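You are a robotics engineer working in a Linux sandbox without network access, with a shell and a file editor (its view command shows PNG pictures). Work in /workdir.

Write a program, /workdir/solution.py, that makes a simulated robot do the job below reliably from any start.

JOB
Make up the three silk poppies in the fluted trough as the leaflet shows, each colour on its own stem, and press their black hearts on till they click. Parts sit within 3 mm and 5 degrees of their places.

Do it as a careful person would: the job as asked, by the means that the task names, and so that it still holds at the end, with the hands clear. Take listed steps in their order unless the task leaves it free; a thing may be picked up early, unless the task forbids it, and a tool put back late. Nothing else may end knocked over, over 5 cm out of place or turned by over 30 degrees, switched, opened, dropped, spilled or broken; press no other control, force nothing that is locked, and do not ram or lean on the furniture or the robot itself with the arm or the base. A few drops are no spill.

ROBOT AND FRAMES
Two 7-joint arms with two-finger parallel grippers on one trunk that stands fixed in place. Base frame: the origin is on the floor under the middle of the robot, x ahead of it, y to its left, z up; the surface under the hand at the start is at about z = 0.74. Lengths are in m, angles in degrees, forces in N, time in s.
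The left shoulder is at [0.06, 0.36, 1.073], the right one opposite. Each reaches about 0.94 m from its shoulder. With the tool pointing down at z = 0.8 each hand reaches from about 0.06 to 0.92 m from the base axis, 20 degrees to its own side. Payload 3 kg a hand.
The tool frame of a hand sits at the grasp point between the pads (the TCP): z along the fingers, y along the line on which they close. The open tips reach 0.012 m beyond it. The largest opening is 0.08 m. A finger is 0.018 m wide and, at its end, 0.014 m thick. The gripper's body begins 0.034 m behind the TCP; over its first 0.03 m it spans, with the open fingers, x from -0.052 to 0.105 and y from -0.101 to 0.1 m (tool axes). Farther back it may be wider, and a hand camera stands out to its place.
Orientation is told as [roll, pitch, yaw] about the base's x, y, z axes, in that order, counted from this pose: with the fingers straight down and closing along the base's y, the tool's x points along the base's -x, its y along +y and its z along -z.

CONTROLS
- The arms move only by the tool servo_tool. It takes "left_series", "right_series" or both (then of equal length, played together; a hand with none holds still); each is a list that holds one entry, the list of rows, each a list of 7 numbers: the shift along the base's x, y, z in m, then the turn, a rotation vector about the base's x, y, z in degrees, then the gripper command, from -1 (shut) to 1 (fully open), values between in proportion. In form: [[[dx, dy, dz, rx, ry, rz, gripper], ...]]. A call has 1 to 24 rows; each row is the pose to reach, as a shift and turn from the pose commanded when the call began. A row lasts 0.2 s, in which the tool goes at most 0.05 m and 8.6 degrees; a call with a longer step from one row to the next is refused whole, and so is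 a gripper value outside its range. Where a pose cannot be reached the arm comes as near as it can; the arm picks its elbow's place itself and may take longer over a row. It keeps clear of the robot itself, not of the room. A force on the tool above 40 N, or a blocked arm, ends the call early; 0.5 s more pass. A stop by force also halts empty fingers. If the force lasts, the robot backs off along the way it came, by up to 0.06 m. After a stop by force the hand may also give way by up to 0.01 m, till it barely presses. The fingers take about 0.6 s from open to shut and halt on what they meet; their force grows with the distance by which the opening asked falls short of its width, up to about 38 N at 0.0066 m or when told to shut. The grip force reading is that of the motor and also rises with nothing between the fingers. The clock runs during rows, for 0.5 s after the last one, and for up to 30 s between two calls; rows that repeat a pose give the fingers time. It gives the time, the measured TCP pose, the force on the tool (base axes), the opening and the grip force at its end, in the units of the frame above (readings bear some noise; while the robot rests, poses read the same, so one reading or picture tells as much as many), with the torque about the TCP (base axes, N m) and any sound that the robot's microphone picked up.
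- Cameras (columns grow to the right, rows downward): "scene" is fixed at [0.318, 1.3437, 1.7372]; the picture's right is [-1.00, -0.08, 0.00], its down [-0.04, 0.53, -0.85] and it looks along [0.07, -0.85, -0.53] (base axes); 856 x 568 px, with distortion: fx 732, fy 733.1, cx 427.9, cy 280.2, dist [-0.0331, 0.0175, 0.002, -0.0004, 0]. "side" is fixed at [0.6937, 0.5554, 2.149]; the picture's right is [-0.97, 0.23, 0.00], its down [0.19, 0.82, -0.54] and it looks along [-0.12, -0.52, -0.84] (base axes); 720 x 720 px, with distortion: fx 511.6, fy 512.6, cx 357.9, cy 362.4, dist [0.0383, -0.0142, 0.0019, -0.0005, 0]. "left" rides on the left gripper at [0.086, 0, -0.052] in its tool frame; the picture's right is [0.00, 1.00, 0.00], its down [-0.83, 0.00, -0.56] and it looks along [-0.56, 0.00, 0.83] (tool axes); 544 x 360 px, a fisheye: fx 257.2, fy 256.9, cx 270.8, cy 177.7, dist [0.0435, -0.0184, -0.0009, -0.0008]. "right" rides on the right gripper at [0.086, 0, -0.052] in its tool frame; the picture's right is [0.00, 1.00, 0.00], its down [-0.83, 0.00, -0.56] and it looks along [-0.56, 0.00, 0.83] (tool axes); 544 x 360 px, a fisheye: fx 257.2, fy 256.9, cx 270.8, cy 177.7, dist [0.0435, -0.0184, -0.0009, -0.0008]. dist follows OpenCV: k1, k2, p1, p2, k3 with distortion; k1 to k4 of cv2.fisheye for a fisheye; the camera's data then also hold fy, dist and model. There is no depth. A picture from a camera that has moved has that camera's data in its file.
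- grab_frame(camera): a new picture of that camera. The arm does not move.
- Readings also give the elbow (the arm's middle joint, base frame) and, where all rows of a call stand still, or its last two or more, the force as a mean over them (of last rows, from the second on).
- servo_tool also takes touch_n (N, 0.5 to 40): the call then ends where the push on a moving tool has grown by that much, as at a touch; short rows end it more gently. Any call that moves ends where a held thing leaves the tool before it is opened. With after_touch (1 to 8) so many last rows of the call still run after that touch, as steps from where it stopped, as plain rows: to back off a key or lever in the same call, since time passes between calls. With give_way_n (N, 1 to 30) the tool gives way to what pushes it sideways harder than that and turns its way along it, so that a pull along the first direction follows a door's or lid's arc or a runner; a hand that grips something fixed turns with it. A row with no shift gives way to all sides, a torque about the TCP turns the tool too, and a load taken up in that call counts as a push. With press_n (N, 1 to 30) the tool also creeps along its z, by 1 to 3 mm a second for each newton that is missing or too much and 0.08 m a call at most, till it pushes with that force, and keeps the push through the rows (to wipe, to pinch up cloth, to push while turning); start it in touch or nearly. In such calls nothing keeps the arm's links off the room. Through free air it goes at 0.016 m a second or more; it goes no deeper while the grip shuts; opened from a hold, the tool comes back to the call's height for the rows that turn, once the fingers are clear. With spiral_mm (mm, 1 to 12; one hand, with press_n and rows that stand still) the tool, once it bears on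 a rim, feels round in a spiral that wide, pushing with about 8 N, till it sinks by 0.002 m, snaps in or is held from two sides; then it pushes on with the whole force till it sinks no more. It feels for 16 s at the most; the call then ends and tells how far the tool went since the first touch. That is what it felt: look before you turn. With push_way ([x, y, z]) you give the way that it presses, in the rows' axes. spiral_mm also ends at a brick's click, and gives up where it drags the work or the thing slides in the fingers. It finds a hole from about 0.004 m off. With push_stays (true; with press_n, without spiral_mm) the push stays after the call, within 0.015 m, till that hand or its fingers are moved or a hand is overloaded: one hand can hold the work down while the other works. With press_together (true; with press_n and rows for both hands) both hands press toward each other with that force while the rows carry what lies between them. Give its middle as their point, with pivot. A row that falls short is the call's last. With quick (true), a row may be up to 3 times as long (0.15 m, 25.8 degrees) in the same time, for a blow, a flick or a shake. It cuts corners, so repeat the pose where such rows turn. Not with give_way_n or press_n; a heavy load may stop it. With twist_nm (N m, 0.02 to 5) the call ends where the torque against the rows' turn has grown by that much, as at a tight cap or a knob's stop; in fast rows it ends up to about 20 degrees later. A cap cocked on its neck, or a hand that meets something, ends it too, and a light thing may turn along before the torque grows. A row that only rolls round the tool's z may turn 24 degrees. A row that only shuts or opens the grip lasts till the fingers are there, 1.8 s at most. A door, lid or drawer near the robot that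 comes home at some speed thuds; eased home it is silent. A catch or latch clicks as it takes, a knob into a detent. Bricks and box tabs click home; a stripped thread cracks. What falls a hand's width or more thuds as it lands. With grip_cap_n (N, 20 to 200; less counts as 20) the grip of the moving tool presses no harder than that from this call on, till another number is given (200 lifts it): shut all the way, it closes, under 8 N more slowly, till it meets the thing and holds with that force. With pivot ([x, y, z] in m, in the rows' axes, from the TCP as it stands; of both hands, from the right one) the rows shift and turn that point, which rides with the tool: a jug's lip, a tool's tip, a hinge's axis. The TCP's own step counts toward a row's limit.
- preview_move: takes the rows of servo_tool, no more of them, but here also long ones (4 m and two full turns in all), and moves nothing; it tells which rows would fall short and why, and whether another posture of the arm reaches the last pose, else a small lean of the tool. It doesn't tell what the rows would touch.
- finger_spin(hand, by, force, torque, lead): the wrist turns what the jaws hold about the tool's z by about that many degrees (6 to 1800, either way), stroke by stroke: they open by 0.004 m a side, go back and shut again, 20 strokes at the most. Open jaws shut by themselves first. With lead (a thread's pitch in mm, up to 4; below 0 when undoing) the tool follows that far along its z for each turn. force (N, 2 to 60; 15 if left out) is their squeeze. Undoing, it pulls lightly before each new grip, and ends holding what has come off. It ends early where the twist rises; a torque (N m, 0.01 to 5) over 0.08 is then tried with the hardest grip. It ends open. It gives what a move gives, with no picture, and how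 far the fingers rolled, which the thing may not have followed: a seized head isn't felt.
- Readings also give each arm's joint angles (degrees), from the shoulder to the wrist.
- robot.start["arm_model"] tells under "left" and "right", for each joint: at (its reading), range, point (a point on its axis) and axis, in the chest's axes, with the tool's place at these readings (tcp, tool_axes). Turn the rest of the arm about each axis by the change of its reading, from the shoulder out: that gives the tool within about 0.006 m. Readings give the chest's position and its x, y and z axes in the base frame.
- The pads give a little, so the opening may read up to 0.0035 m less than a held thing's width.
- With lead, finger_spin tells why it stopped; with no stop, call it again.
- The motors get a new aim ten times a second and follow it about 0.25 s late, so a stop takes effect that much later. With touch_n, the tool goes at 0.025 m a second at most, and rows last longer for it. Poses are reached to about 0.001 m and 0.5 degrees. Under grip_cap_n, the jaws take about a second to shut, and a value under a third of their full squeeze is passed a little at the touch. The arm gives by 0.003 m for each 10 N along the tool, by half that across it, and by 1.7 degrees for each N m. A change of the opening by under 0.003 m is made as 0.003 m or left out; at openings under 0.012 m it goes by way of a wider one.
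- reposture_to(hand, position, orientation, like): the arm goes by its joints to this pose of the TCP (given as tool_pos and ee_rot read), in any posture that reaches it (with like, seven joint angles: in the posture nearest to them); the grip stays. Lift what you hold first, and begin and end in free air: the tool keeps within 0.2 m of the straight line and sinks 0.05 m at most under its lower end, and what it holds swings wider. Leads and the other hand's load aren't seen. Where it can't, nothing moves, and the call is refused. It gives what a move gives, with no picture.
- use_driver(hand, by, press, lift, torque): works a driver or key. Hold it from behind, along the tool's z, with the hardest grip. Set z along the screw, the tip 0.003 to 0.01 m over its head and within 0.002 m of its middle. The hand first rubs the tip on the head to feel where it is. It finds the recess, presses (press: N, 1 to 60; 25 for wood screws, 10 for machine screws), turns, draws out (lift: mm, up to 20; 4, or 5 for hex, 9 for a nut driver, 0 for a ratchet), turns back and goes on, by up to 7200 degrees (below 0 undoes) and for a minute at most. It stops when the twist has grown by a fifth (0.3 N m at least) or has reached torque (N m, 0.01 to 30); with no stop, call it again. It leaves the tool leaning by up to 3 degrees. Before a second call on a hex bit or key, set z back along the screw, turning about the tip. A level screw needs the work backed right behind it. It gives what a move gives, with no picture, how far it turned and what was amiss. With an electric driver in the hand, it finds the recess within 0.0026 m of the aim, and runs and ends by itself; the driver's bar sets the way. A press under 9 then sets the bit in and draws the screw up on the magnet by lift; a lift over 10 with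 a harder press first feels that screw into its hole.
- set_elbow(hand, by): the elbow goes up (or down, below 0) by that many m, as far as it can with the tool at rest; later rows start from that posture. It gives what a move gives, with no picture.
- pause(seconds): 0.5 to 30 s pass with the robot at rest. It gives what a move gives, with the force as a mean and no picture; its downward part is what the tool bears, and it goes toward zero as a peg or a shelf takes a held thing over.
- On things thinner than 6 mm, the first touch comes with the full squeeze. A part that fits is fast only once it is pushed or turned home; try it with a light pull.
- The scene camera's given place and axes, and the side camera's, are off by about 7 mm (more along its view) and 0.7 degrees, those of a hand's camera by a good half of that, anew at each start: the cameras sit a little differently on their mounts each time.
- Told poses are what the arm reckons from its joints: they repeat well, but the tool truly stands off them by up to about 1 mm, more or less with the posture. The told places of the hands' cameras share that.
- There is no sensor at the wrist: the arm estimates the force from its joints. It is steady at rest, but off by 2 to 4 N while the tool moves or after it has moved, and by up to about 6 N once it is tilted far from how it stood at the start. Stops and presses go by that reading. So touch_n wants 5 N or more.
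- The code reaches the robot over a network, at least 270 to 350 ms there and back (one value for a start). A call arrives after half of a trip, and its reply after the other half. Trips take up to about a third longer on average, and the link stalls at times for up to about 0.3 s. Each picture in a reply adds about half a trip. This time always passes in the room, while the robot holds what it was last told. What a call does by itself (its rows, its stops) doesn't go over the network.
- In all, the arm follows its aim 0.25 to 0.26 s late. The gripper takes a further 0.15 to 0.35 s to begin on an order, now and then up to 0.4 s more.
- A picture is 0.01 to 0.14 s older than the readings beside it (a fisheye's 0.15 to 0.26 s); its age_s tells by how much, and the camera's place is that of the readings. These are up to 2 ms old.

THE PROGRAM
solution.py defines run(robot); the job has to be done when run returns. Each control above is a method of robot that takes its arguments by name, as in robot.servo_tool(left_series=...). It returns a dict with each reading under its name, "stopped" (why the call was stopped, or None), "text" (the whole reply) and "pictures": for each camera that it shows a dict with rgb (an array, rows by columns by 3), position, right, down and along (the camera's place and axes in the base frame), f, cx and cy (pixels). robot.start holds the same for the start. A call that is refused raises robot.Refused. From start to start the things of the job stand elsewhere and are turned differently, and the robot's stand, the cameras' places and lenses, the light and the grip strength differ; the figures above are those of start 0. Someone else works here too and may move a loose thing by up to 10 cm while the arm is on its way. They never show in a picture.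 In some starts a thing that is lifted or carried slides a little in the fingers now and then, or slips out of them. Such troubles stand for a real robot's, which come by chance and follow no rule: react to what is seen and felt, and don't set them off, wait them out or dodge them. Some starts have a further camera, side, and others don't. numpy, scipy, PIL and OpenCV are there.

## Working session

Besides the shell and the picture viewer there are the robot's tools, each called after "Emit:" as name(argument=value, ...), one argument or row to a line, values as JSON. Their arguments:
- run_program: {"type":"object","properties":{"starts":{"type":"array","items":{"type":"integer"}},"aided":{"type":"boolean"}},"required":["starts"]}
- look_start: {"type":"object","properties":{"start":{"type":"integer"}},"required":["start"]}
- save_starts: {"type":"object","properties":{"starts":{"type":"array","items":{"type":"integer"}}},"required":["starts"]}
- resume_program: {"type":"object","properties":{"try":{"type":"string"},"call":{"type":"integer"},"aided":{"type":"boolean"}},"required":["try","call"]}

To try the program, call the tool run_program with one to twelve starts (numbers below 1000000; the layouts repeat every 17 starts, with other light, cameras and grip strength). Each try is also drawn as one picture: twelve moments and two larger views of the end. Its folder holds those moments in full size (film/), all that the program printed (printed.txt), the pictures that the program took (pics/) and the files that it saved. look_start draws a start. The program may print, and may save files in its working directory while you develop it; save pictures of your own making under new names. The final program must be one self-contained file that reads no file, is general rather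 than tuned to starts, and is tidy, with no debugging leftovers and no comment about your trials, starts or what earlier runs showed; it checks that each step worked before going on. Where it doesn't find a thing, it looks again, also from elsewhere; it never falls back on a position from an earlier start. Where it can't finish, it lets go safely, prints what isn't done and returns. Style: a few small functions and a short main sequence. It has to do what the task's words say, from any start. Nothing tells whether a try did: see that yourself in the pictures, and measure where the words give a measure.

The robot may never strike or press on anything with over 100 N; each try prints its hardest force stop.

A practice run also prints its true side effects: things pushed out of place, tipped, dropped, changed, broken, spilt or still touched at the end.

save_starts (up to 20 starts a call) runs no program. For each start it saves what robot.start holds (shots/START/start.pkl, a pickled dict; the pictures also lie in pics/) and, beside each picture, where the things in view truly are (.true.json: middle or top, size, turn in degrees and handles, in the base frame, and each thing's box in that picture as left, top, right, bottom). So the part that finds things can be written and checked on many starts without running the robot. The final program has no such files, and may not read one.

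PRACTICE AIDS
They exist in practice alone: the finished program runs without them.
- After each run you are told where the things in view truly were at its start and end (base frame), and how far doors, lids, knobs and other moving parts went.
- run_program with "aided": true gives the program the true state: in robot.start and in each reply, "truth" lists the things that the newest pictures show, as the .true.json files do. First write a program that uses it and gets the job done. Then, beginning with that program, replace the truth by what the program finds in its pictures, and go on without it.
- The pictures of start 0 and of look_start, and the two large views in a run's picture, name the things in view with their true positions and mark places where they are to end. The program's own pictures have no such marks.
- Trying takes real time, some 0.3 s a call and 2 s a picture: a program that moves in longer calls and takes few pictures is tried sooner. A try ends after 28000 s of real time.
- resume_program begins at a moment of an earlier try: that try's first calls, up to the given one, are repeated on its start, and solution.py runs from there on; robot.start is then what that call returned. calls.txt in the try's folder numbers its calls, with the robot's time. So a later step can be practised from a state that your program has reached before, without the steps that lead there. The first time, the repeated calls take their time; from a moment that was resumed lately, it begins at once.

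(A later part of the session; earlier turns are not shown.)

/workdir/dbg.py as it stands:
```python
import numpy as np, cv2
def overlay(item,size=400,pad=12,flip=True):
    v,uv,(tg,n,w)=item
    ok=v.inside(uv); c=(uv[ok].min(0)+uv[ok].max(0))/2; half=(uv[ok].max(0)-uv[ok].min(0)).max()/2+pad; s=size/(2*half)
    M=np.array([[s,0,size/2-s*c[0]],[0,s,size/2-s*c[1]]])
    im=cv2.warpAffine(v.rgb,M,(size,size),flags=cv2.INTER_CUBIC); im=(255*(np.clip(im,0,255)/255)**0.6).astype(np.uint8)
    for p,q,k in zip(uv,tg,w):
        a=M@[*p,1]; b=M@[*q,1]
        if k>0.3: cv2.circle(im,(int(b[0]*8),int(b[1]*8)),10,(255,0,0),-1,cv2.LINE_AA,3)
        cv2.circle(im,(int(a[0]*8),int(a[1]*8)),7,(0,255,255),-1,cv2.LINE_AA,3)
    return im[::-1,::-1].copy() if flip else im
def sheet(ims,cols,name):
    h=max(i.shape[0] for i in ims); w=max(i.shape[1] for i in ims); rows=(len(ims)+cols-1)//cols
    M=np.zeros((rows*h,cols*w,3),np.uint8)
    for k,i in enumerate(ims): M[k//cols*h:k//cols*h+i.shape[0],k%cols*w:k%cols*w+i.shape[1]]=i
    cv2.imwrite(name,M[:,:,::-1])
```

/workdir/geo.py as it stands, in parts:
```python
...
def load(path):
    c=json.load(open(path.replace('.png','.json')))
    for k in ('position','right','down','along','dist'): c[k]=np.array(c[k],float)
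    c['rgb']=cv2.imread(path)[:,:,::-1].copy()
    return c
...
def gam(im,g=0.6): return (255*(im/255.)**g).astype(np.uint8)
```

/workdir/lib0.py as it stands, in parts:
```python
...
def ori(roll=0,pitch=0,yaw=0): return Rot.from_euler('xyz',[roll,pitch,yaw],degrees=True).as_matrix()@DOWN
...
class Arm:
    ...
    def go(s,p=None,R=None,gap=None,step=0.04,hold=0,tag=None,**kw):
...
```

Emit:
resume_program(
  try="010_start9",
  call=293,
  aided=true,
)

```text
start 9: the program ran to its end; ended at 783 s after 212 calls; force stops 0; side effects: poppy heart2 is still touched; picture: runs/011_start9/film.png
truly, at the start (base frame, m): fluted trough middle [0.713, -0.034, 0.767], turned -102.0 degrees; short stem middle [0.86, 0.198, 0.812], turned -90.0 degrees; leaf pair middle [0.791, 0.153, 0.748], turned -77.0 degrees; flower calyx middle [0.603, 0.04, 0.744], turned -98.0 degrees; wide petal ring middle [0.785, -0.326, 0.748], turned -73.0 degrees; small petal cup middle [0.595, -0.417, 0.751], turned -95.0 degrees; long stem middle [0.86, 0.299, 0.842], turned -90.0 degrees; leaf pair middle [0.748, 0.253, 0.748], turned -49.0 degrees; flower calyx middle [0.744, 0.139, 0.744], turned -63.0 degrees; wide petal ring middle [0.855, -0.457, 0.748], turned -43.0 degrees; small petal cup middle [0.599, -0.208, 0.751], turned -39.0 degrees; medium stem middle [0.86, 0.247, 0.827], turned -90.0 degrees; leaf pair middle [0.671, 0.389, 0.748], turned 2.0 degrees; flower calyx middle [0.671, 0.213, 0.744], turned -27.0 degrees; wide petal ring middle [0.773, -0.217, 0.748], turned -15.0 degrees; small petal cup middle [0.589, -0.337, 0.751], turned -32.0 degrees
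truly, at the end (base frame, m): fluted trough middle [0.713, -0.034, 0.767], turned -102.0 degrees; short stem middle [0.86, 0.198, 0.812], turned -90.0 degrees; leaf pair middle [0.791, 0.153, 0.748], turned -77.0 degrees; flower calyx middle [0.603, 0.04, 0.744], turned -98.0 degrees; wide petal ring middle [0.785, -0.326, 0.748], turned -73.0 degrees; small petal cup middle [0.595, -0.417, 0.751], turned -95.0 degrees; long stem middle [0.711, -0.033, 0.856], turned -109.0 degrees; leaf pair middle [0.748, 0.253, 0.748], turned -49.0 degrees; flower calyx middle [0.744, 0.139, 0.744], turned -63.0 degrees; wide petal ring middle [0.855, -0.457, 0.748], turned -43.0 degrees; small petal cup middle [0.599, -0.208, 0.751], turned -39.0 degrees; medium stem middle [0.86, 0.247, 0.827], turned -90.0 degrees; leaf pair middle [0.712, -0.033, 0.854], turned -78.0 degrees; flower calyx middle [0.71, -0.032, 0.932], turned -40.0 degrees; wide petal ring middle [0.71, -0.032, 0.944], turned 2.0 degrees; small petal cup middle [0.571, -0.33, 0.753], turned 96.0 degrees
lt': 1, 'foot_top_z': [0.936, 0.953]}
open r 559.7 [0.7131, -0.0331, 0.9548] F [-0.2, -2.9, 0.4] gap 0.0753 0.1  []
{'name': 'wide petal ring', 'centre': [0.713, -0.034, 0.944], 'size': [0.057, 0.054, 0.016], 'yaw': 2.0, 'tilt': 0, 'foot_top_z': [0.936, 0.952]}
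{'name': 'long stem', 'centre': [0.713, -0.034, 0.856], 'size': [0.012, 0.012, 0.196], 'yaw': -109.0, 'tilt': 0, 'foot_top_z': [0.758, 0.954]}
grip r 571.9 [0.5886, -0.3361, 0.7668] F [0.4, -3.2, 0.4] gap 0.0363 17.6  []
STOP r 576.3 [0.5887, -0.3364, 0.921] F [1.2, 0.0, -1.0] gap 0.0149 0.1 stopped in row 4 (right hand): the held thing left the tool; the commanded pose is now the ['stopped in row 4 (right hand): the held thing left the tool; the commanded pose is now the measured one']
{'name': 'small petal cup', 'centre': [0.57, -0.328, 0.753], 'size': [0.04, 0.038, 0.022], 'yaw': 96.0, 'tilt': 47, 'foot_top_z': [0.726, 0.78]}
{'name': 'small petal cup', 'centre': [0.599, -0.208, 0.751], 'size': [0.04, 0.038, 0.022], 'yaw': -39.0, 'tilt': 0, 'foot_top_z': [0.74, 0.762]}
 -1.6 |   0.0  0.2  0.1  0.2 -0.4 0.0
 -0.8 |   0.2  0.1  0.1  0.0  0.0 0.0
  0.0 |  -0.1 -0.2  0.3  0.1 -0.1 0.0
  0.8 |   0.0  0.1 -0.3 -0.1 -0.1 0.0
  1.6 |  -0.1 -0.4 -0.1  0.3 -0.5 0.0
{'name': 'small petal cup', 'centre': [0.599, -0.208, 0.751], 'size': [0.04, 0.038, 0.022], 'yaw': -39.0, 'tilt': 0, 'foot_top_z': [0.74, 0.762]}
down r 670.5 [0.714, -0.0336, 0.968] F [1.1, 0.7, 0.8] gap 0.0 18.5 stopped in row 2 (right hand): the force on the tool changed by as much as was asked; the  ["stopped in row 2 (right hand): the force on the tool changed by as much as was asked; the commanded pose now lies on the row's line, as far along as the tool got"]
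{'name': 'small petal cup', 'centre': [0.599, -0.208, 0.751], 'size': [0.04, 0.038, 0.022], 'yaw': -39.0, 'tilt': 0, 'foot_top_z': [0.74, 0.762]}
open r 673.9 [0.7137, -0.0336, 0.9678] F [0.9, 0.9, -0.6] gap 0.0601 0.1  []
{'name': 'small petal cup', 'centre': [0.599, -0.208, 0.751], 'size': [0.04, 0.038, 0.022], 'yaw': -39.0, 'tilt': 0, 'foot_top_z': [0.74, 0.762]}
{'name': 'long stem', 'centre': [0.713, -0.034, 0.856], 'size': [0.012, 0.012, 0.196], 'yaw': -109.0, 'tilt': 0, 'foot_top_z': [0.758, 0.954]}
grip l 688.3 [0.6373, 0.3295, 0.7671] F [1.1, 0.7, -1.3] gap 0.0139 18.2  []
 -2.0 |   3.1  3.3  0.3  3.1  3.2 0.0139
 -1.0 |   3.1  3.2  3.1  3.1  3.1 0.0139
  0.0 |   3.0  2.9  1.6  2.9  3.0 0.0139
  1.0 |   2.6  2.9  2.6  2.5  2.2 0.0139
  2.0 |   2.3  2.4  0.4 -0.5 -0.5 0.0139
```

```bash
cd /workdir; cut -c1-200 runs/011_start9/printed.txt | head -12; python3 - <<'E'
from lib0 import *
from dbg import *
from geo import gam
log=pickle.load(open('runs/011_start9/e.pkl','rb'))
print(len(log))
ims=[gam(p['rgb'][::-1,::-1],0.7)[0:220,140:404] for p in log]
ims=[cv2.resize(i,None,fx=1.3,fy=1.3,interpolation=cv2.INTER_CUBIC) for i in ims]
sheet(ims,5,'v/a.png')
E
```

```text
grip r 458.1 [0.7729, -0.217, 0.7588] F [0.4, -2.9, -0.2] gap 0.0558 20.1  []
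{'name': 'wide petal ring', 'centre': [0.772, -0.218, 1.009], 'size': [0.057, 0.054, 0.016], 'yaw': -15.0, 'tilt': 0, 'foot_top_z': [1.001, 1.017]}
{'name': 'wide petal ring', 'centre': [0.714, -0.034, 0.968], 'size': [0.057, 0.054, 0.016], 'yaw': 3.0, 'tilt': 0, 'foot_top_z': [0.96, 0.976]}
 -1.6 |   3.3  3.5  0.3  3.2  3.4 0.0555
 -0.8 |   3.2  3.0  0.4  0.3  3.1 0.0555
  0.0 |   3.1  3.2  0.3  0.2  0.1 0.0555
  0.8 |   3.2  3.0  0.5  0.6  0.4 0.0555
  1.6 |   3.1  3.1  2.9  3.1  2.9 0.0552
{'name': 'wide petal ring', 'centre': [0.714, -0.032, 0.968], 'size': [0.057, 0.054, 0.016], 'yaw': 2.0, 'tilt': 1, 'foot_top_z': [0.96, 0.977]}
down r 556.7 [0.7132, -0.0332, 0.9547] F [-0.2, -3.0, 0.9] gap 0.0552 17.5 stopped in row 2 (right hand): the force on the tool changed by as much as was asked; the  ["stopped in row 2 (right hand): t
{'name': 'wide petal ring', 'centre': [0.713, -0.034, 0.944], 'size': [0.057, 0.054, 0.016], 'yaw': 2.0, 'tilt': 1, 'foot_top_z': [0.936, 0.953]}
open r 559.7 [0.7131, -0.0331, 0.9548] F [-0.2, -2.9, 0.4] gap 0.0753 0.1  []
16
```

View /workdir/v/a.png

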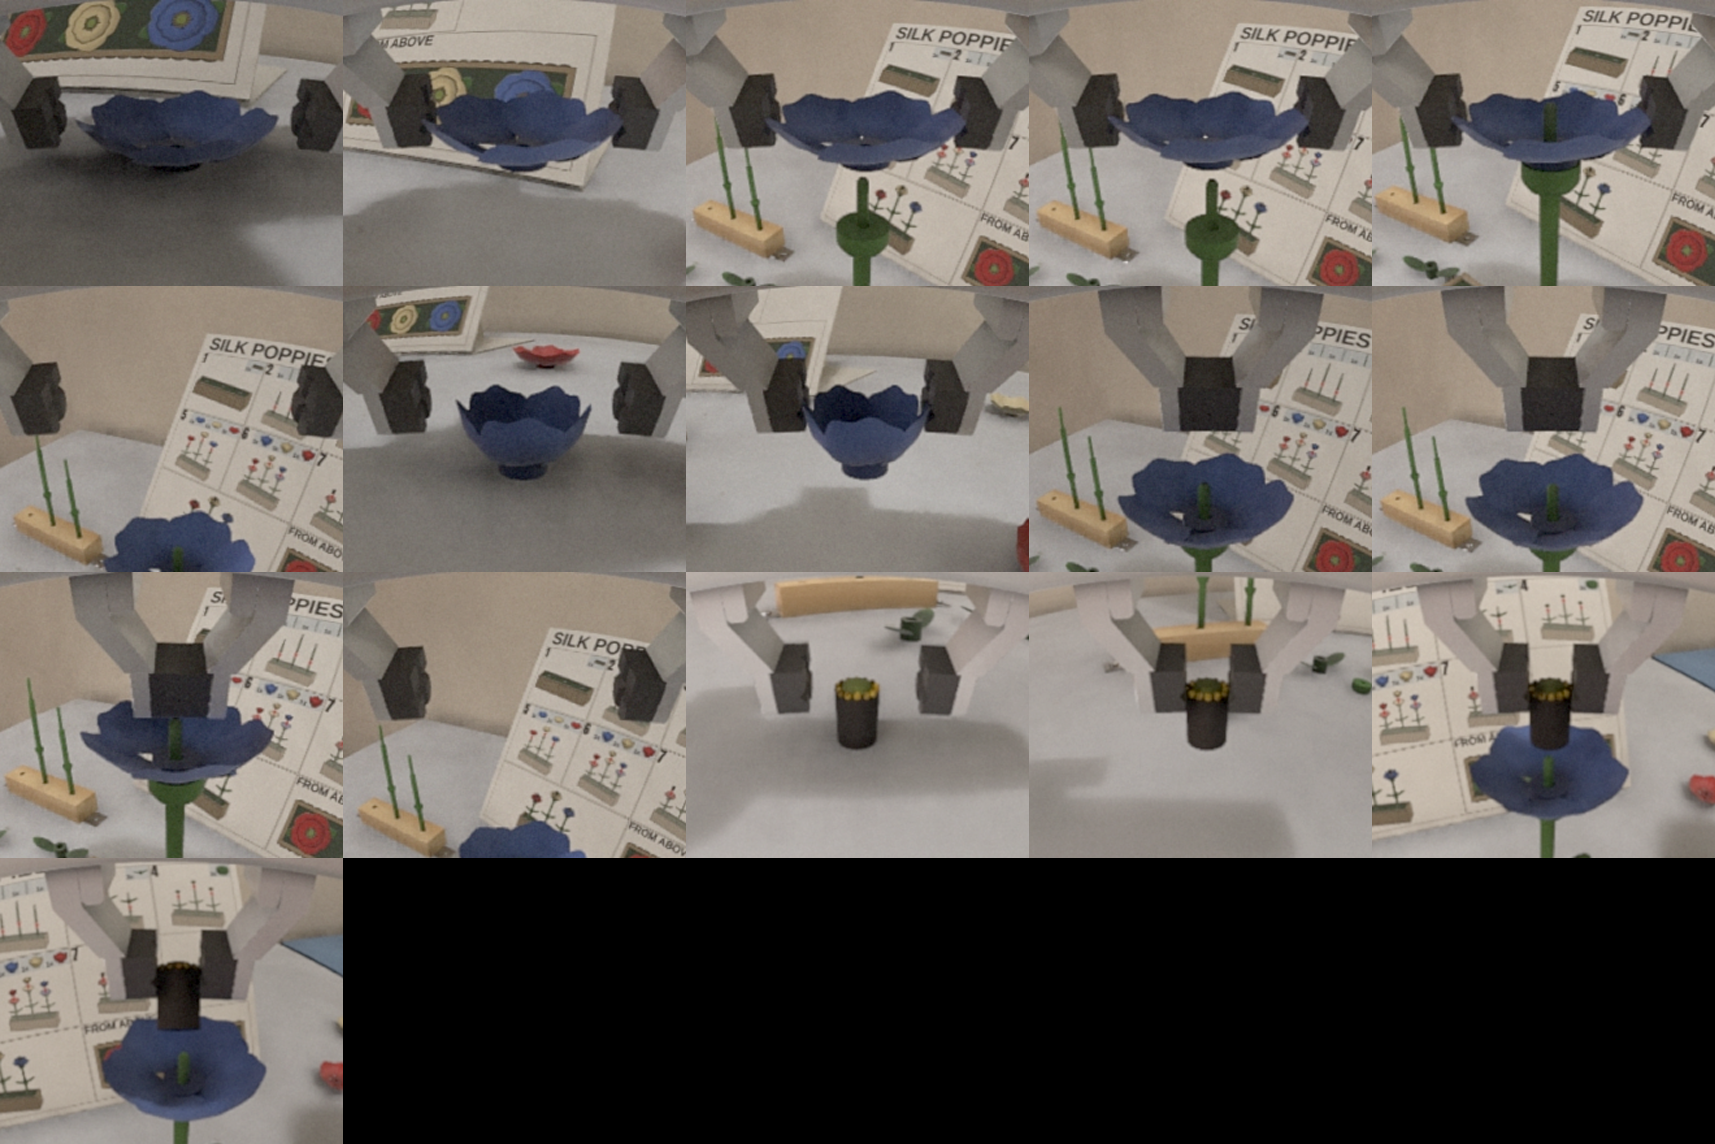

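```bash
cd /workdir
awk '$2>560 && $2<580' runs/011_start9/calls.txt; cat lib0.py > solution.py; cat >> solution.py <<'E'
def tell(robot,name,near):
    ts=[t for t in robot.grab_frame(camera='side')['truth'] if name in t['name']]
    t=min(ts,key=lambda t:np.linalg.norm(np.array(t['centre'][:2])-near[:2])); print(t['centre'],t['yaw'],t['tilt'])
def run(robot):
    R=Arm(robot,'right'); p=np.array([0.589,-0.337,0.766]); R.p=p.copy(); R.R=ori(0,-20,10)
    r=robot.preview_move(right_series=[[[0.1,0,0.1,0,0,0,1],[0.4,0,0.1,0,0,0,1]]]); print({k:v for k,v in r.items() if k!='truth'})
    r=robot.preview_move(right_series=[[[0.1,0,0.1,0,0,0,1],[0.1,0,0.1,0,0,-170,1]]]); print({k:v for k,v in r.items() if k!='truth'})
    r=robot.preview_move(right_series=[[[0.1,0,0.1,0,0,0,1]]]); print({k:v for k,v in r.items() if k!='truth'})
    for cap in (38,20,38,20,20,20):
        R.go(gap=0,hold=2,grip_cap_n=cap,tag='grip'); R.go(p+[0,0,0.05]); R.go(p+[0,0,0.25],tag='up'); tell(robot,'cup',p)
        if R.last['stopped']: break
        R.go(p+[0.1,0.1,0.25]); R.go(p+[0,0,0.25],tag='back'); R.go(p+[0,0,0.02]); R.go(p,tag='down'); R.go(gap=0.06,hold=2); tell(robot,'cup',p)
E
```

```text
365 560.1 s grab_frame
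366 560.6 s grab_frame
367 562.1 s servo_tool
368 562.5 s grab_frame
369 565.5 s servo_tool
370 567.6 s servo_tool
371 568.9 s servo_tool
372 569.3 s grab_frame
373 571.9 s servo_tool
374 573.9 s servo_tool
375 574.3 s grab_frame
376 576.3 s servo_tool
377 576.7 s grab_frame
378 579.6 s servo_tool
```

```bash
cd /workdir && ls && cat lib0.py
```

```text
ba.py
base.py
dbg.py
geo.py
lay.py
lib0.py
mont.py
pics
runs
shots
solution.py
start0
t.py
v
import numpy as np, cv2, pickle
from scipy import ndimage as ndi
from scipy.optimize import least_squares
from scipy.spatial.transform import Rotation as Rot
UP=np.array([0.,0,1])
DOWN=np.diag([-1.,1.,-1.])
CAM_AT=np.array([0.086,0,-0.052]); CAM_AXES=np.array([[0,1,0],[-.827,0,-.5622],[-.5622,0,.827]])
def ori(roll=0,pitch=0,yaw=0): return Rot.from_euler('xyz',[roll,pitch,yaw],degrees=True).as_matrix()@DOWN
def unit(v): return v/np.linalg.norm(v,axis=-1,keepdims=True)
class View:
    def __init__(s,pic,mount=np.zeros(6)):
        s.pic=pic; s.rgb=pic['rgb'].astype(np.float32)
        s.told=np.array([pic['right'],pic['down'],pic['along']],float)
        s.R=s.told.T@CAM_AXES; s.tcp=np.array(pic['position'])-s.R@CAM_AT
        s.seat(mount)
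    def seat(s,m):
        s.at=np.array(s.pic['position'])+m[:3]@s.told; s.axes=Rot.from_rotvec(m[3:]).as_matrix()@s.told; return s
    def project(s,P):
        c=s.pic; k=c['dist']; q=(np.asarray(P)-s.at)@s.axes.T
        r=np.hypot(q[...,0],q[...,1])+1e-12; t=np.arctan2(r,q[...,2]); t2=t*t
        g=t*(1+t2*(k[0]+t2*(k[1]+t2*(k[2]+t2*k[3]))))/r
        return np.stack([c['cx']+c['f']*g*q[...,0],c['cy']+c['fy']*g*q[...,1]],-1)
    def sample(s,uv):
        uv=uv.astype(np.float32); return cv2.remap(s.rgb,uv[...,0],uv[...,1],cv2.INTER_CUBIC)
    def inside(s,uv,m=4):
        h,w=s.rgb.shape[:2]
        return (uv[...,0]>m)&(uv[...,0]<w-m)&(uv[...,1]>m)&(uv[...,1]<h-m)&(np.hypot(uv[...,0]-s.pic['cx'],uv[...,1]-s.pic['cy'])<270)
    def patch(s,o,ex,ey,nx,ny,res):
        u,v=np.meshgrid(np.arange(-nx,nx+1)*res,np.arange(-ny,ny+1)*res)
        return s.sample(s.project(o+u[...,None]*ex+v[...,None]*ey))
def circle(c,r,n=32,axis=UP):
    a=np.linspace(0,2*np.pi,n,endpoint=False); e1=unit(np.cross([0,1,0],axis)); e2=np.cross(axis,e1)
    N=np.outer(np.cos(a),e1)+np.outer(np.sin(a),e2)
    return c+r*N,np.cross(axis,N),N
def flanks(v,a,b,r,n):
    P=np.linspace(a,b,n); T=unit(b-a); N=unit(np.cross(T,P-v.at))
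    return np.r_[P+r*N,P-r*N],np.tile(T,(2*n,1)),np.r_[N,-N]
def join(*parts): return tuple(np.concatenate(x) for x in zip(*parts))
def edges(v,P,T,N,reach,sign=0):
    uv=v.project(P); t=unit(v.project(P+1e-4*T)-uv); n=np.c_[-t[:,1],t[:,0]]
    n*=np.sign(((v.project(P+1e-4*N)-uv)*n).sum(1))[:,None]
    s=np.arange(-reach-1,reach+1.01,0.25)
    prof=sum(v.sample(uv[:,None]+s[:,None]*n[:,None]+k*t[:,None]) for k in(-1,0,1))/3
    g=ndi.gaussian_filter1d(prof,2.5,axis=1,order=1,mode='nearest')*4
    e=np.linalg.norm(g,axis=2) if not sign else np.maximum(sign*g.sum(2)/1.73,0)
    k=4+np.argmax((e*np.exp(-0.5*(s/reach)**2))[:,4:-4]*((e>=np.roll(e,1,1))&(e>=np.roll(e,-1,1)))[:,4:-4],1); i=np.arange(len(k))
    a,b,c=e[i,k-1],e[i,k],e[i,k+1]
    off=s[k]+0.25*np.clip(0.5*(a-c)/np.minimum(a-2*b+c,-1e-6),-1,1)
    w=np.clip((b-2)/8,0,1)*(b>=a)*(b>=c)*v.inside(uv)
    return uv+off[:,None]*n,n,w
def fit(views,outline,x0,sd,reaches=(4,2,1.5),sign=0,dbg=None):
    x=x0=np.array(x0,float); sd=np.array(sd,float)
    for reach in reaches:
        found=[edges(v,*outline(v,x),reach,sign) for v in views]
        def res(x): return np.concatenate([w*((v.project(outline(v,x)[0])-uv)*n).sum(1) for v,(uv,n,w) in zip(views,found)])
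        wt=np.ones(sum(len(f[2]) for f in found))
        for it in range(8):
            r=res(x); J=np.array([(res(x+d)-r)/1e-3 for d in np.diag(sd*1e-3)]).T
            if it: wt=1/(1+(r/(0.2*reach))**2)
            H=J.T@(J*wt[:,None])/0.4**2+np.eye(len(x))
            x=x-sd*np.linalg.solve(H,J.T@(wt*r)/0.4**2+(x-x0)/sd)
    w=np.concatenate([f[2] for f in found]); good=(np.abs(res(x))<0.6)&(w>0.3)
    if dbg is not None: dbg.extend([(v,v.project(outline(v,x)[0]),f) for v,f in zip(views,found)])
    return x,good.mean(),sd*np.sqrt(np.diag(np.linalg.inv(H)))
EX,EY=np.eye(3)[:2]
def eyelet(v,h,search=0.012):
    res=0.0005; n=int(search/res); im=v.patch(h,EX,EY,n+20,n+20,res)[...,0]
    r=np.hypot(*np.mgrid[-20:21,-20:21])*res
    _,sc,_,loc=cv2.minMaxLoc(cv2.matchTemplate(im,((r>0.0036)&(r<0.0074)).astype(np.float32),cv2.TM_CCOEFF_NORMED))
    if sc<0.6: return None
    h=h+[(loc[0]-n)*res,(loc[1]-n)*res,0]
    x,q,_=fit([v],lambda v,x:circle(h+[x[0],x[1],0],0.0074+x[2]),[0,0,0],[.002,.002,.0005],(2,1.5),-1)
    return v.project(h+[x[0],x[1],0]) if q>0.7 else None
def calibrate(views,H):
    obs=[(v,k,uv) for v in views for k in range(3) if (uv:=eyelet(v,H[k])) is not None]
    def f(x): return np.concatenate([v.seat(x[:6]).project(H[k]+x[6+3*k:9+3*k])-uv for v,k,uv in obs]+[x[:3]/0.003*0.3,x[3:6]/0.005*0.3])
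    r=least_squares(f,np.zeros(15),x_scale=0.001,loss='soft_l1',f_scale=0.4)
    print('cal',len(obs),round(r.fun[:-6].std(),2),np.round(r.x[:3]*1000,2),np.round(np.degrees(r.x[3:6]),2),np.round(H+r.x[6:].reshape(3,3),4).tolist())
    return r.x[:6],H+r.x[6:].reshape(3,3)
class Arm:
    def __init__(s,robot,side):
        s.r=robot; s.side=side; s.last=robot.start; s.g=np.clip(robot.start[side+'_finger_gap']/0.04-1,-1,1); s.mount=np.zeros(6); s.sync()
    def read(s,k): return np.array(s.last[s.side+'_'+k])
    def sync(s): s.p=s.read('tool_pos'); s.R=ori(*s.read('ee_rot'))
    def show(s,tag=''):
        L=s.last; k=s.side
        print(tag,k[0],L['time'],L[k+'_tool_pos'],'F',L[k+'_ft_force'],'gap',L[k+'_finger_gap'],L[k+'_grip_force'],(L['stopped'] or '')[:90],[x for x in L['text'].split('\n') if not x.startswith(('left','right','time','chest'))])
    def go(s,p=None,R=None,gap=None,step=0.04,hold=0,tag=None,**kw):
        p=s.p if p is None else np.array(p,float); R=s.R if R is None else R
        if gap is not None: s.g=float(np.clip(gap/0.04-1,-1,1))
        while True:
            d=p-s.p; w=Rot.from_matrix(R@s.R.T).as_rotvec(degrees=True)
            n=max(1,int(np.ceil(max(np.linalg.norm(d)/step,np.linalg.norm(w)/8))))
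            m=min(n,24-hold)
            rows=[[*(d*k/n),*(w*k/n),s.g] for k in range(1,m+1)]
            rows+= [rows[-1]]*hold
            s.last=s.r.servo_tool(**{s.side+'_series':[[[float(x) for x in r] for r in rows]]},**kw)
            s.p=s.p+d*m/n; s.R=Rot.from_rotvec(w*m/n,degrees=True).as_matrix()@s.R
            if s.last['stopped']: s.sync()
            if m==n or s.last['stopped']: break
        if tag or s.last['stopped']: s.show(tag or 'STOP')
        return s.last
    def look(s): return View(s.r.grab_frame(camera=s.side)['pictures'][s.side],s.mount)
    def tour(s,C,H,yaw):
        vs=[]
        for (r,p,y,h) in [(0,-10,0,.10),(0,-10,45,.06),(0,-35,0,.05),(0,-10,-45,.06),(0,0,0,.04)]:
            R=ori(r,p,yaw+y); s.go(C-R[:,2]*h,R); vs.append(s.look())
        s.mount,H=calibrate(vs,H); return H
def truth(robot,name): return [t for t in robot.start['truth'] if t['name']==name]
def holes(robot):
    t=truth(robot,'fluted trough')[0]; a=np.radians(t['yaw'])
    return np.array([[t['centre'][0]+k*0.085*np.cos(a),t['centre'][1]+k*0.085*np.sin(a),0.7925] for k in(-1,0,1)])
```

```bash
cd /workdir && diff lib0.py solution.py; cat geo.py; cat mont.py; cat lay.py; cat dbg.py; ls runs
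```

```text
112a113,124
> def tell(robot,name,near):
>     ts=[t for t in robot.grab_frame(camera='side')['truth'] if name in t['name']]
>     t=min(ts,key=lambda t:np.linalg.norm(np.array(t['centre'][:2])-near[:2])); print(t['centre'],t['yaw'],t['tilt'])
> def run(robot):
>     R=Arm(robot,'right'); p=np.array([0.589,-0.337,0.766]); R.p=p.copy(); R.R=ori(0,-20,10)
>     r=robot.preview_move(right_series=[[[0.1,0,0.1,0,0,0,1],[0.4,0,0.1,0,0,0,1]]]); print({k:v for k,v in r.items() if k!='truth'})
>     r=robot.preview_move(right_series=[[[0.1,0,0.1,0,0,0,1],[0.1,0,0.1,0,0,-170,1]]]); print({k:v for k,v in r.items() if k!='truth'})
>     r=robot.preview_move(right_series=[[[0.1,0,0.1,0,0,0,1]]]); print({k:v for k,v in r.items() if k!='truth'})
>     for cap in (38,20,38,20,20,20):
>         R.go(gap=0,hold=2,grip_cap_n=cap,tag='grip'); R.go(p+[0,0,0.05]); R.go(p+[0,0,0.25],tag='up'); tell(robot,'cup',p)
>         if R.last['stopped']: break
>         R.go(p+[0.1,0.1,0.25]); R.go(p+[0,0,0.25],tag='back'); R.go(p+[0,0,0.02]); R.go(p,tag='down'); R.go(gap=0.06,hold=2); tell(robot,'cup',p)
import numpy as np, cv2, json, pickle
def load(path):
    c=json.load(open(path.replace('.png','.json')))
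    for k in ('position','right','down','along','dist'): c[k]=np.array(c[k],float)
    c['rgb']=cv2.imread(path)[:,:,::-1].copy()
    return c
def Rm(c): return np.array([c['right'],c['down'],c['along']],float)
def K(c): return np.array([[c['f'],0,c['cx']],[0,c['fy'],c['cy']],[0,0,1.]])
def rays(c,uv):
    uv=np.asarray(uv,float).reshape(-1,1,2)
    if c['model']=='fisheye': n=cv2.fisheye.undistortPoints(uv,K(c),np.array(c['dist'],float))
    else: n=cv2.undistortPoints(uv,K(c),np.array(c['dist'],float))
    d=np.c_[n.reshape(-1,2),np.ones(len(n))]@Rm(c)
    return d/np.linalg.norm(d,axis=1)[:,None]
def onz(c,uv,z):
    d=rays(c,uv); return c['position']+d*((z-c['position'][2])/d[:,2])[:,None]
def proj(c,P):
    P=np.asarray(P,float); q=(P-c['position'])@Rm(c).T
    k=c['dist']
    if c['model']=='fisheye':
        r=np.hypot(q[...,0],q[...,1])+1e-12; t=np.arctan2(r,q[...,2]); t2=t*t
        s=t*(1+t2*(k[0]+t2*(k[1]+t2*(k[2]+t2*k[3]))))/r
        return np.stack([c['cx']+c['f']*s*q[...,0],c['cy']+c['fy']*s*q[...,1]],-1)
    x=q[...,0]/q[...,2]; y=q[...,1]/q[...,2]; r2=x*x+y*y; s=1+r2*(k[0]+r2*(k[1]+r2*k[4]))
    xd=x*s+2*k[2]*x*y+k[3]*(r2+2*x*x); yd=y*s+k[2]*(r2+2*y*y)+2*k[3]*x*y
    return np.stack([c['cx']+c['f']*xd,c['cy']+c['fy']*yd],-1)
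def tri(obs):
    A=np.zeros((3,3)); b=np.zeros(3)
    for c,uv in obs:
        d=rays(c,uv)[0]; M=np.eye(3)-np.outer(d,d); A+=M; b+=M@c['position']
    return np.linalg.solve(A,b)
def plane(c,o,ex,ey,w,h,res,grid=None):
    """resample picture on a plane; o is the centre; ex right, ey up"""
    u,v=np.meshgrid((np.arange(w)-(w-1)/2)*res,-(np.arange(h)-(h-1)/2)*res)
    m=proj(c,np.array(o,float)+u[...,None]*np.array(ex,float)+v[...,None]*np.array(ey,float)).astype(np.float32)
    im=cv2.remap(c['rgb'],m[...,0],m[...,1],cv2.INTER_CUBIC)
    if grid:
        g=grid/res
        for k in range(-60,61):
            x=int(round((w-1)/2+k*g)); y=int(round((h-1)/2+k*g)); L=12 if k==0 else 6
            if 0<=x<w: im[:L,x]=(255,0,0); im[-L:,x]=(255,0,0)
            if 0<=y<h: im[y,:L]=(255,0,0); im[y,-L:]=(255,0,0)
    return im
def save(name,im): cv2.imwrite(name,np.ascontiguousarray(im[:,:,::-1]))
def gam(im,g=0.6): return (255*(im/255.)**g).astype(np.uint8)
import sys, cv2, numpy as np
# usage: mont.py out cols scale files...
out=sys.argv[1]; cols=int(sys.argv[2]); sc=float(sys.argv[3]); fs=sys.argv[4:]
ims=[]
for f in fs:
    crop=None
    if '@' in f:
        f,c=f.split('@'); crop=list(map(int,c.split(',')))
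    im=cv2.imread(f)
    if crop: im=im[crop[1]:crop[3],crop[0]:crop[2]]
    im=cv2.resize(im,None,fx=sc,fy=sc,interpolation=cv2.INTER_CUBIC if sc>1 else cv2.INTER_AREA)
    cv2.putText(im,f[-28:],(3,12),cv2.FONT_HERSHEY_SIMPLEX,0.4,(0,255,255),1)
    ims.append(im)
h=max(i.shape[0] for i in ims); w=max(i.shape[1] for i in ims)
rows=(len(ims)+cols-1)//cols
M=np.zeros((rows*h,cols*w,3),np.uint8)
for k,i in enumerate(ims):
    M[k//cols*h:k//cols*h+i.shape[0],k%cols*w:k%cols*w+i.shape[1]]=i
cv2.imwrite(out,M)
import json,glob,pickle,sys
import numpy as np
def things(s):
    best={}
    for f in glob.glob(f'shots/{s}/pics/*.true.json'):
        for t in json.load(open(f))['things']:
            best[(t['name'],tuple(t['centre']))]=t
    return sorted(best.values(),key=lambda t:t['name'])
if __name__=='__main__':
  for s in range(17):
    st=pickle.load(open(f'shots/{s}/start.pkl','rb'))
    print('---',s,st['left_tool_pos'],st['right_tool_pos'],st['left_ee_rot'],st['chest position'],list(st['pictures']), np.round(st['pictures']['scene']['position'],2), st['pictures']['left']['rgb'].shape, st['pictures']['left']['f'])
    d={}
    for t in things(s):
        d.setdefault(t['name'],[]).append('(%.3f %.3f y%d%s)'%(t['centre'][0],t['centre'][1],t['yaw'],' t%d'%t['tilt'] if t['tilt'] else ''))
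    print('; '.join(k+': '+''.join(v) for k,v in d.items()), set(t['foot_top_z'][0] for t in things(s)))
import numpy as np, cv2
def overlay(item,size=400,pad=12,flip=True):
    v,uv,(tg,n,w)=item
    ok=v.inside(uv); c=(uv[ok].min(0)+uv[ok].max(0))/2; half=(uv[ok].max(0)-uv[ok].min(0)).max()/2+pad; s=size/(2*half)
    M=np.array([[s,0,size/2-s*c[0]],[0,s,size/2-s*c[1]]])
    im=cv2.warpAffine(v.rgb,M,(size,size),flags=cv2.INTER_CUBIC); im=(255*(np.clip(im,0,255)/255)**0.6).astype(np.uint8)
    for p,q,k in zip(uv,tg,w):
        a=M@[*p,1]; b=M@[*q,1]
        if k>0.3: cv2.circle(im,(int(b[0]*8),int(b[1]*8)),10,(255,0,0),-1,cv2.LINE_AA,3)
        cv2.circle(im,(int(a[0]*8),int(a[1]*8)),7,(0,255,255),-1,cv2.LINE_AA,3)
    return im[::-1,::-1].copy() if flip else im
def sheet(ims,cols,name):
    h=max(i.shape[0] for i in ims); w=max(i.shape[1] for i in ims); rows=(len(ims)+cols-1)//cols
    M=np.zeros((rows*h,cols*w,3),np.uint8)
    for k,i in enumerate(ims): M[k//cols*h:k//cols*h+i.shape[0],k%cols*w:k%cols*w+i.shape[1]]=i
    cv2.imwrite(name,M[:,:,::-1])
002_start0
003_start0
004_start9
005_start9
006_start9
007_start9
008_start9
009_start9
010_start9
011_start9
```

Emit:
resume_program(
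  try="011_start9",
  call=371,
  aided=true,
)

```text
start 9: the program ran to its end; ended at 672 s after 63 calls; force stops 0; side effects: none; picture: runs/012_start9/film.png
truly, at the start (base frame, m): fluted trough middle [0.713, -0.034, 0.767], turned -102.0 degrees; short stem middle [0.86, 0.198, 0.812], turned -90.0 degrees; leaf pair middle [0.791, 0.153, 0.748], turned -77.0 degrees; flower calyx middle [0.603, 0.04, 0.744], turned -98.0 degrees; wide petal ring middle [0.785, -0.326, 0.748], turned -73.0 degrees; small petal cup middle [0.595, -0.417, 0.751], turned -95.0 degrees; long stem middle [0.86, 0.299, 0.842], turned -90.0 degrees; leaf pair middle [0.748, 0.253, 0.748], turned -49.0 degrees; flower calyx middle [0.744, 0.139, 0.744], turned -63.0 degrees; wide petal ring middle [0.855, -0.457, 0.748], turned -43.0 degrees; small petal cup middle [0.599, -0.208, 0.751], turned -39.0 degrees; medium stem middle [0.86, 0.247, 0.827], turned -90.0 degrees; leaf pair middle [0.671, 0.389, 0.748], turned 2.0 degrees; flower calyx middle [0.671, 0.213, 0.744], turned -27.0 degrees; wide petal ring middle [0.773, -0.217, 0.748], turned -15.0 degrees; small petal cup middle [0.589, -0.337, 0.751], turned -32.0 degrees
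truly, at the end (base frame, m): fluted trough middle [0.713, -0.034, 0.767], turned -102.0 degrees; short stem middle [0.86, 0.198, 0.812], turned -90.0 degrees; leaf pair middle [0.791, 0.153, 0.748], turned -77.0 degrees; flower calyx middle [0.603, 0.04, 0.744], turned -98.0 degrees; wide petal ring middle [0.785, -0.326, 0.748], turned -73.0 degrees; small petal cup middle [0.595, -0.417, 0.751], turned -95.0 degrees; long stem middle [0.713, -0.034, 0.856], turned -109.0 degrees; leaf pair middle [0.748, 0.253, 0.748], turned -49.0 degrees; flower calyx middle [0.744, 0.139, 0.744], turned -63.0 degrees; wide petal ring middle [0.855, -0.457, 0.748], turned -43.0 degrees; small petal cup middle [0.599, -0.208, 0.751], turned -39.0 degrees; medium stem middle [0.86, 0.247, 0.827], turned -90.0 degrees; leaf pair middle [0.714, -0.034, 0.854], turned -75.0 degrees; flower calyx middle [0.714, -0.033, 0.932], turned -56.0 degrees; wide petal ring middle [0.713, -0.034, 0.944], turned 5.0 degrees; small petal cup middle [0.588, -0.337, 0.751], turned -26.0 degrees
ld fall short': 'row 2 (row 2: joint 2, 7 at its end (1 is at the shoulder); short by 0.001 m and 9.0 degrees; another posture of the arm reaches the last pose)', 'pictures': {}}
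{'stopped': None, 'text': 'every row is in reach', 'every row is in reach': '', 'pictures': {}}
grip r 571.8 [0.5888, -0.3364, 0.7666] F [0.7, -0.8, 0.3] gap 0.0357 32.7  []
up r 575.7 [0.5892, -0.3358, 1.0159] F [1.6, -1.1, -0.3] gap 0.0357 32.6  []
[0.59, -0.336, 1.0] -31.0 0
back r 580.5 [0.5883, -0.3366, 1.0153] F [0.9, 0.2, -0.5] gap 0.0357 32.4  []
down r 583.7 [0.5886, -0.3366, 0.7664] F [1.7, -0.2, 3.2] gap 0.0353 31.7  []
[0.589, -0.337, 0.751] -29.0 0
grip r 588.7 [0.5884, -0.3369, 0.7664] F [2.3, -0.6, 0.1] gap 0.0357 18.4  []
up r 592.8 [0.5887, -0.3357, 1.0157] F [1.1, -2.6, -0.5] gap 0.0357 18.5  []
[0.59, -0.336, 1.0] -28.0 0
back r 597.6 [0.5882, -0.3371, 1.0163] F [0.4, 0.6, -0.7] gap 0.0357 18.0  []
down r 600.8 [0.5884, -0.3379, 0.7661] F [-0.6, -0.2, 2.0] gap 0.0357 18.1  []
[0.589, -0.338, 0.751] -28.0 0
grip r 606.4 [0.588, -0.3369, 0.7664] F [0.1, -0.9, 3.3] gap 0.035 32.8  []
up r 609.5 [0.5886, -0.3368, 1.0162] F [0.4, -0.5, -1.5] gap 0.035 32.8  []
[0.589, -0.338, 1.001] -28.0 0
back r 615.0 [0.5882, -0.3367, 1.0161] F [-0.3, -1.7, -0.1] gap 0.035 32.8  []
down r 618.2 [0.5885, -0.3371, 0.7661] F [-0.4, -0.8, -0.1] gap 0.035 32.4  []
[0.589, -0.338, 0.751] -28.0 0
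grip r 623.1 [0.5887, -0.3374, 0.7661] F [0.2, -0.7, -0.4] gap 0.0357 18.3  []
up r 627.1 [0.5884, -0.3362, 1.015] F [1.0, -2.1, -0.3] gap 0.0357 18.3  []
[0.589, -0.337, 1.0] -26.0 0
back r 632.1 [0.5881, -0.3365, 1.0159] F [0.1, 0.2, -0.9] gap 0.0357 18.7  []
down r 635.2 [0.5883, -0.3375, 0.7663] F [1.1, -0.8, -0.5] gap 0.0357 19.0  []
[0.589, -0.338, 0.751] -26.0 0
grip r 640.1 [0.5883, -0.3372, 0.7664] F [1.0, -0.8, -0.4] gap 0.0357 17.4  []
up r 644.1 [0.589, -0.3362, 1.0152] F [0.7, 0.3, -0.3] gap 0.0357 17.7  []
[0.59, -0.336, 1.0] -26.0 0
back r 648.9 [0.5878, -0.3377, 1.0157] F [0.3, 0.3, -0.2] gap 0.0357 17.7  []
down r 652.2 [0.5879, -0.3375, 0.7659] F [1.2, 1.4, 2.4] gap 0.0357 18.0  []
[0.588, -0.338, 0.751] -26.0 0
grip r 657.8 [0.5888, -0.3374, 0.7661] F [0.0, 1.8, 1.4] gap 0.0357 18.3  []
up r 661.0 [0.5888, -0.3369, 1.0158] F [2.1, -0.3, -0.5] gap 0.0357 18.2  []
[0.588, -0.337, 1.001] -26.0 0
back r 665.7 [0.588, -0.3376, 1.0155] F [2.1, -1.0, -0.2] gap 0.0357 18.5  []
down r 669.7 [0.5889, -0.3366, 0.7662] F [2.2, -0.3, 0.8] gap 0.0357 18.6  []
[0.588, -0.337, 0.751] -26.0 0
```

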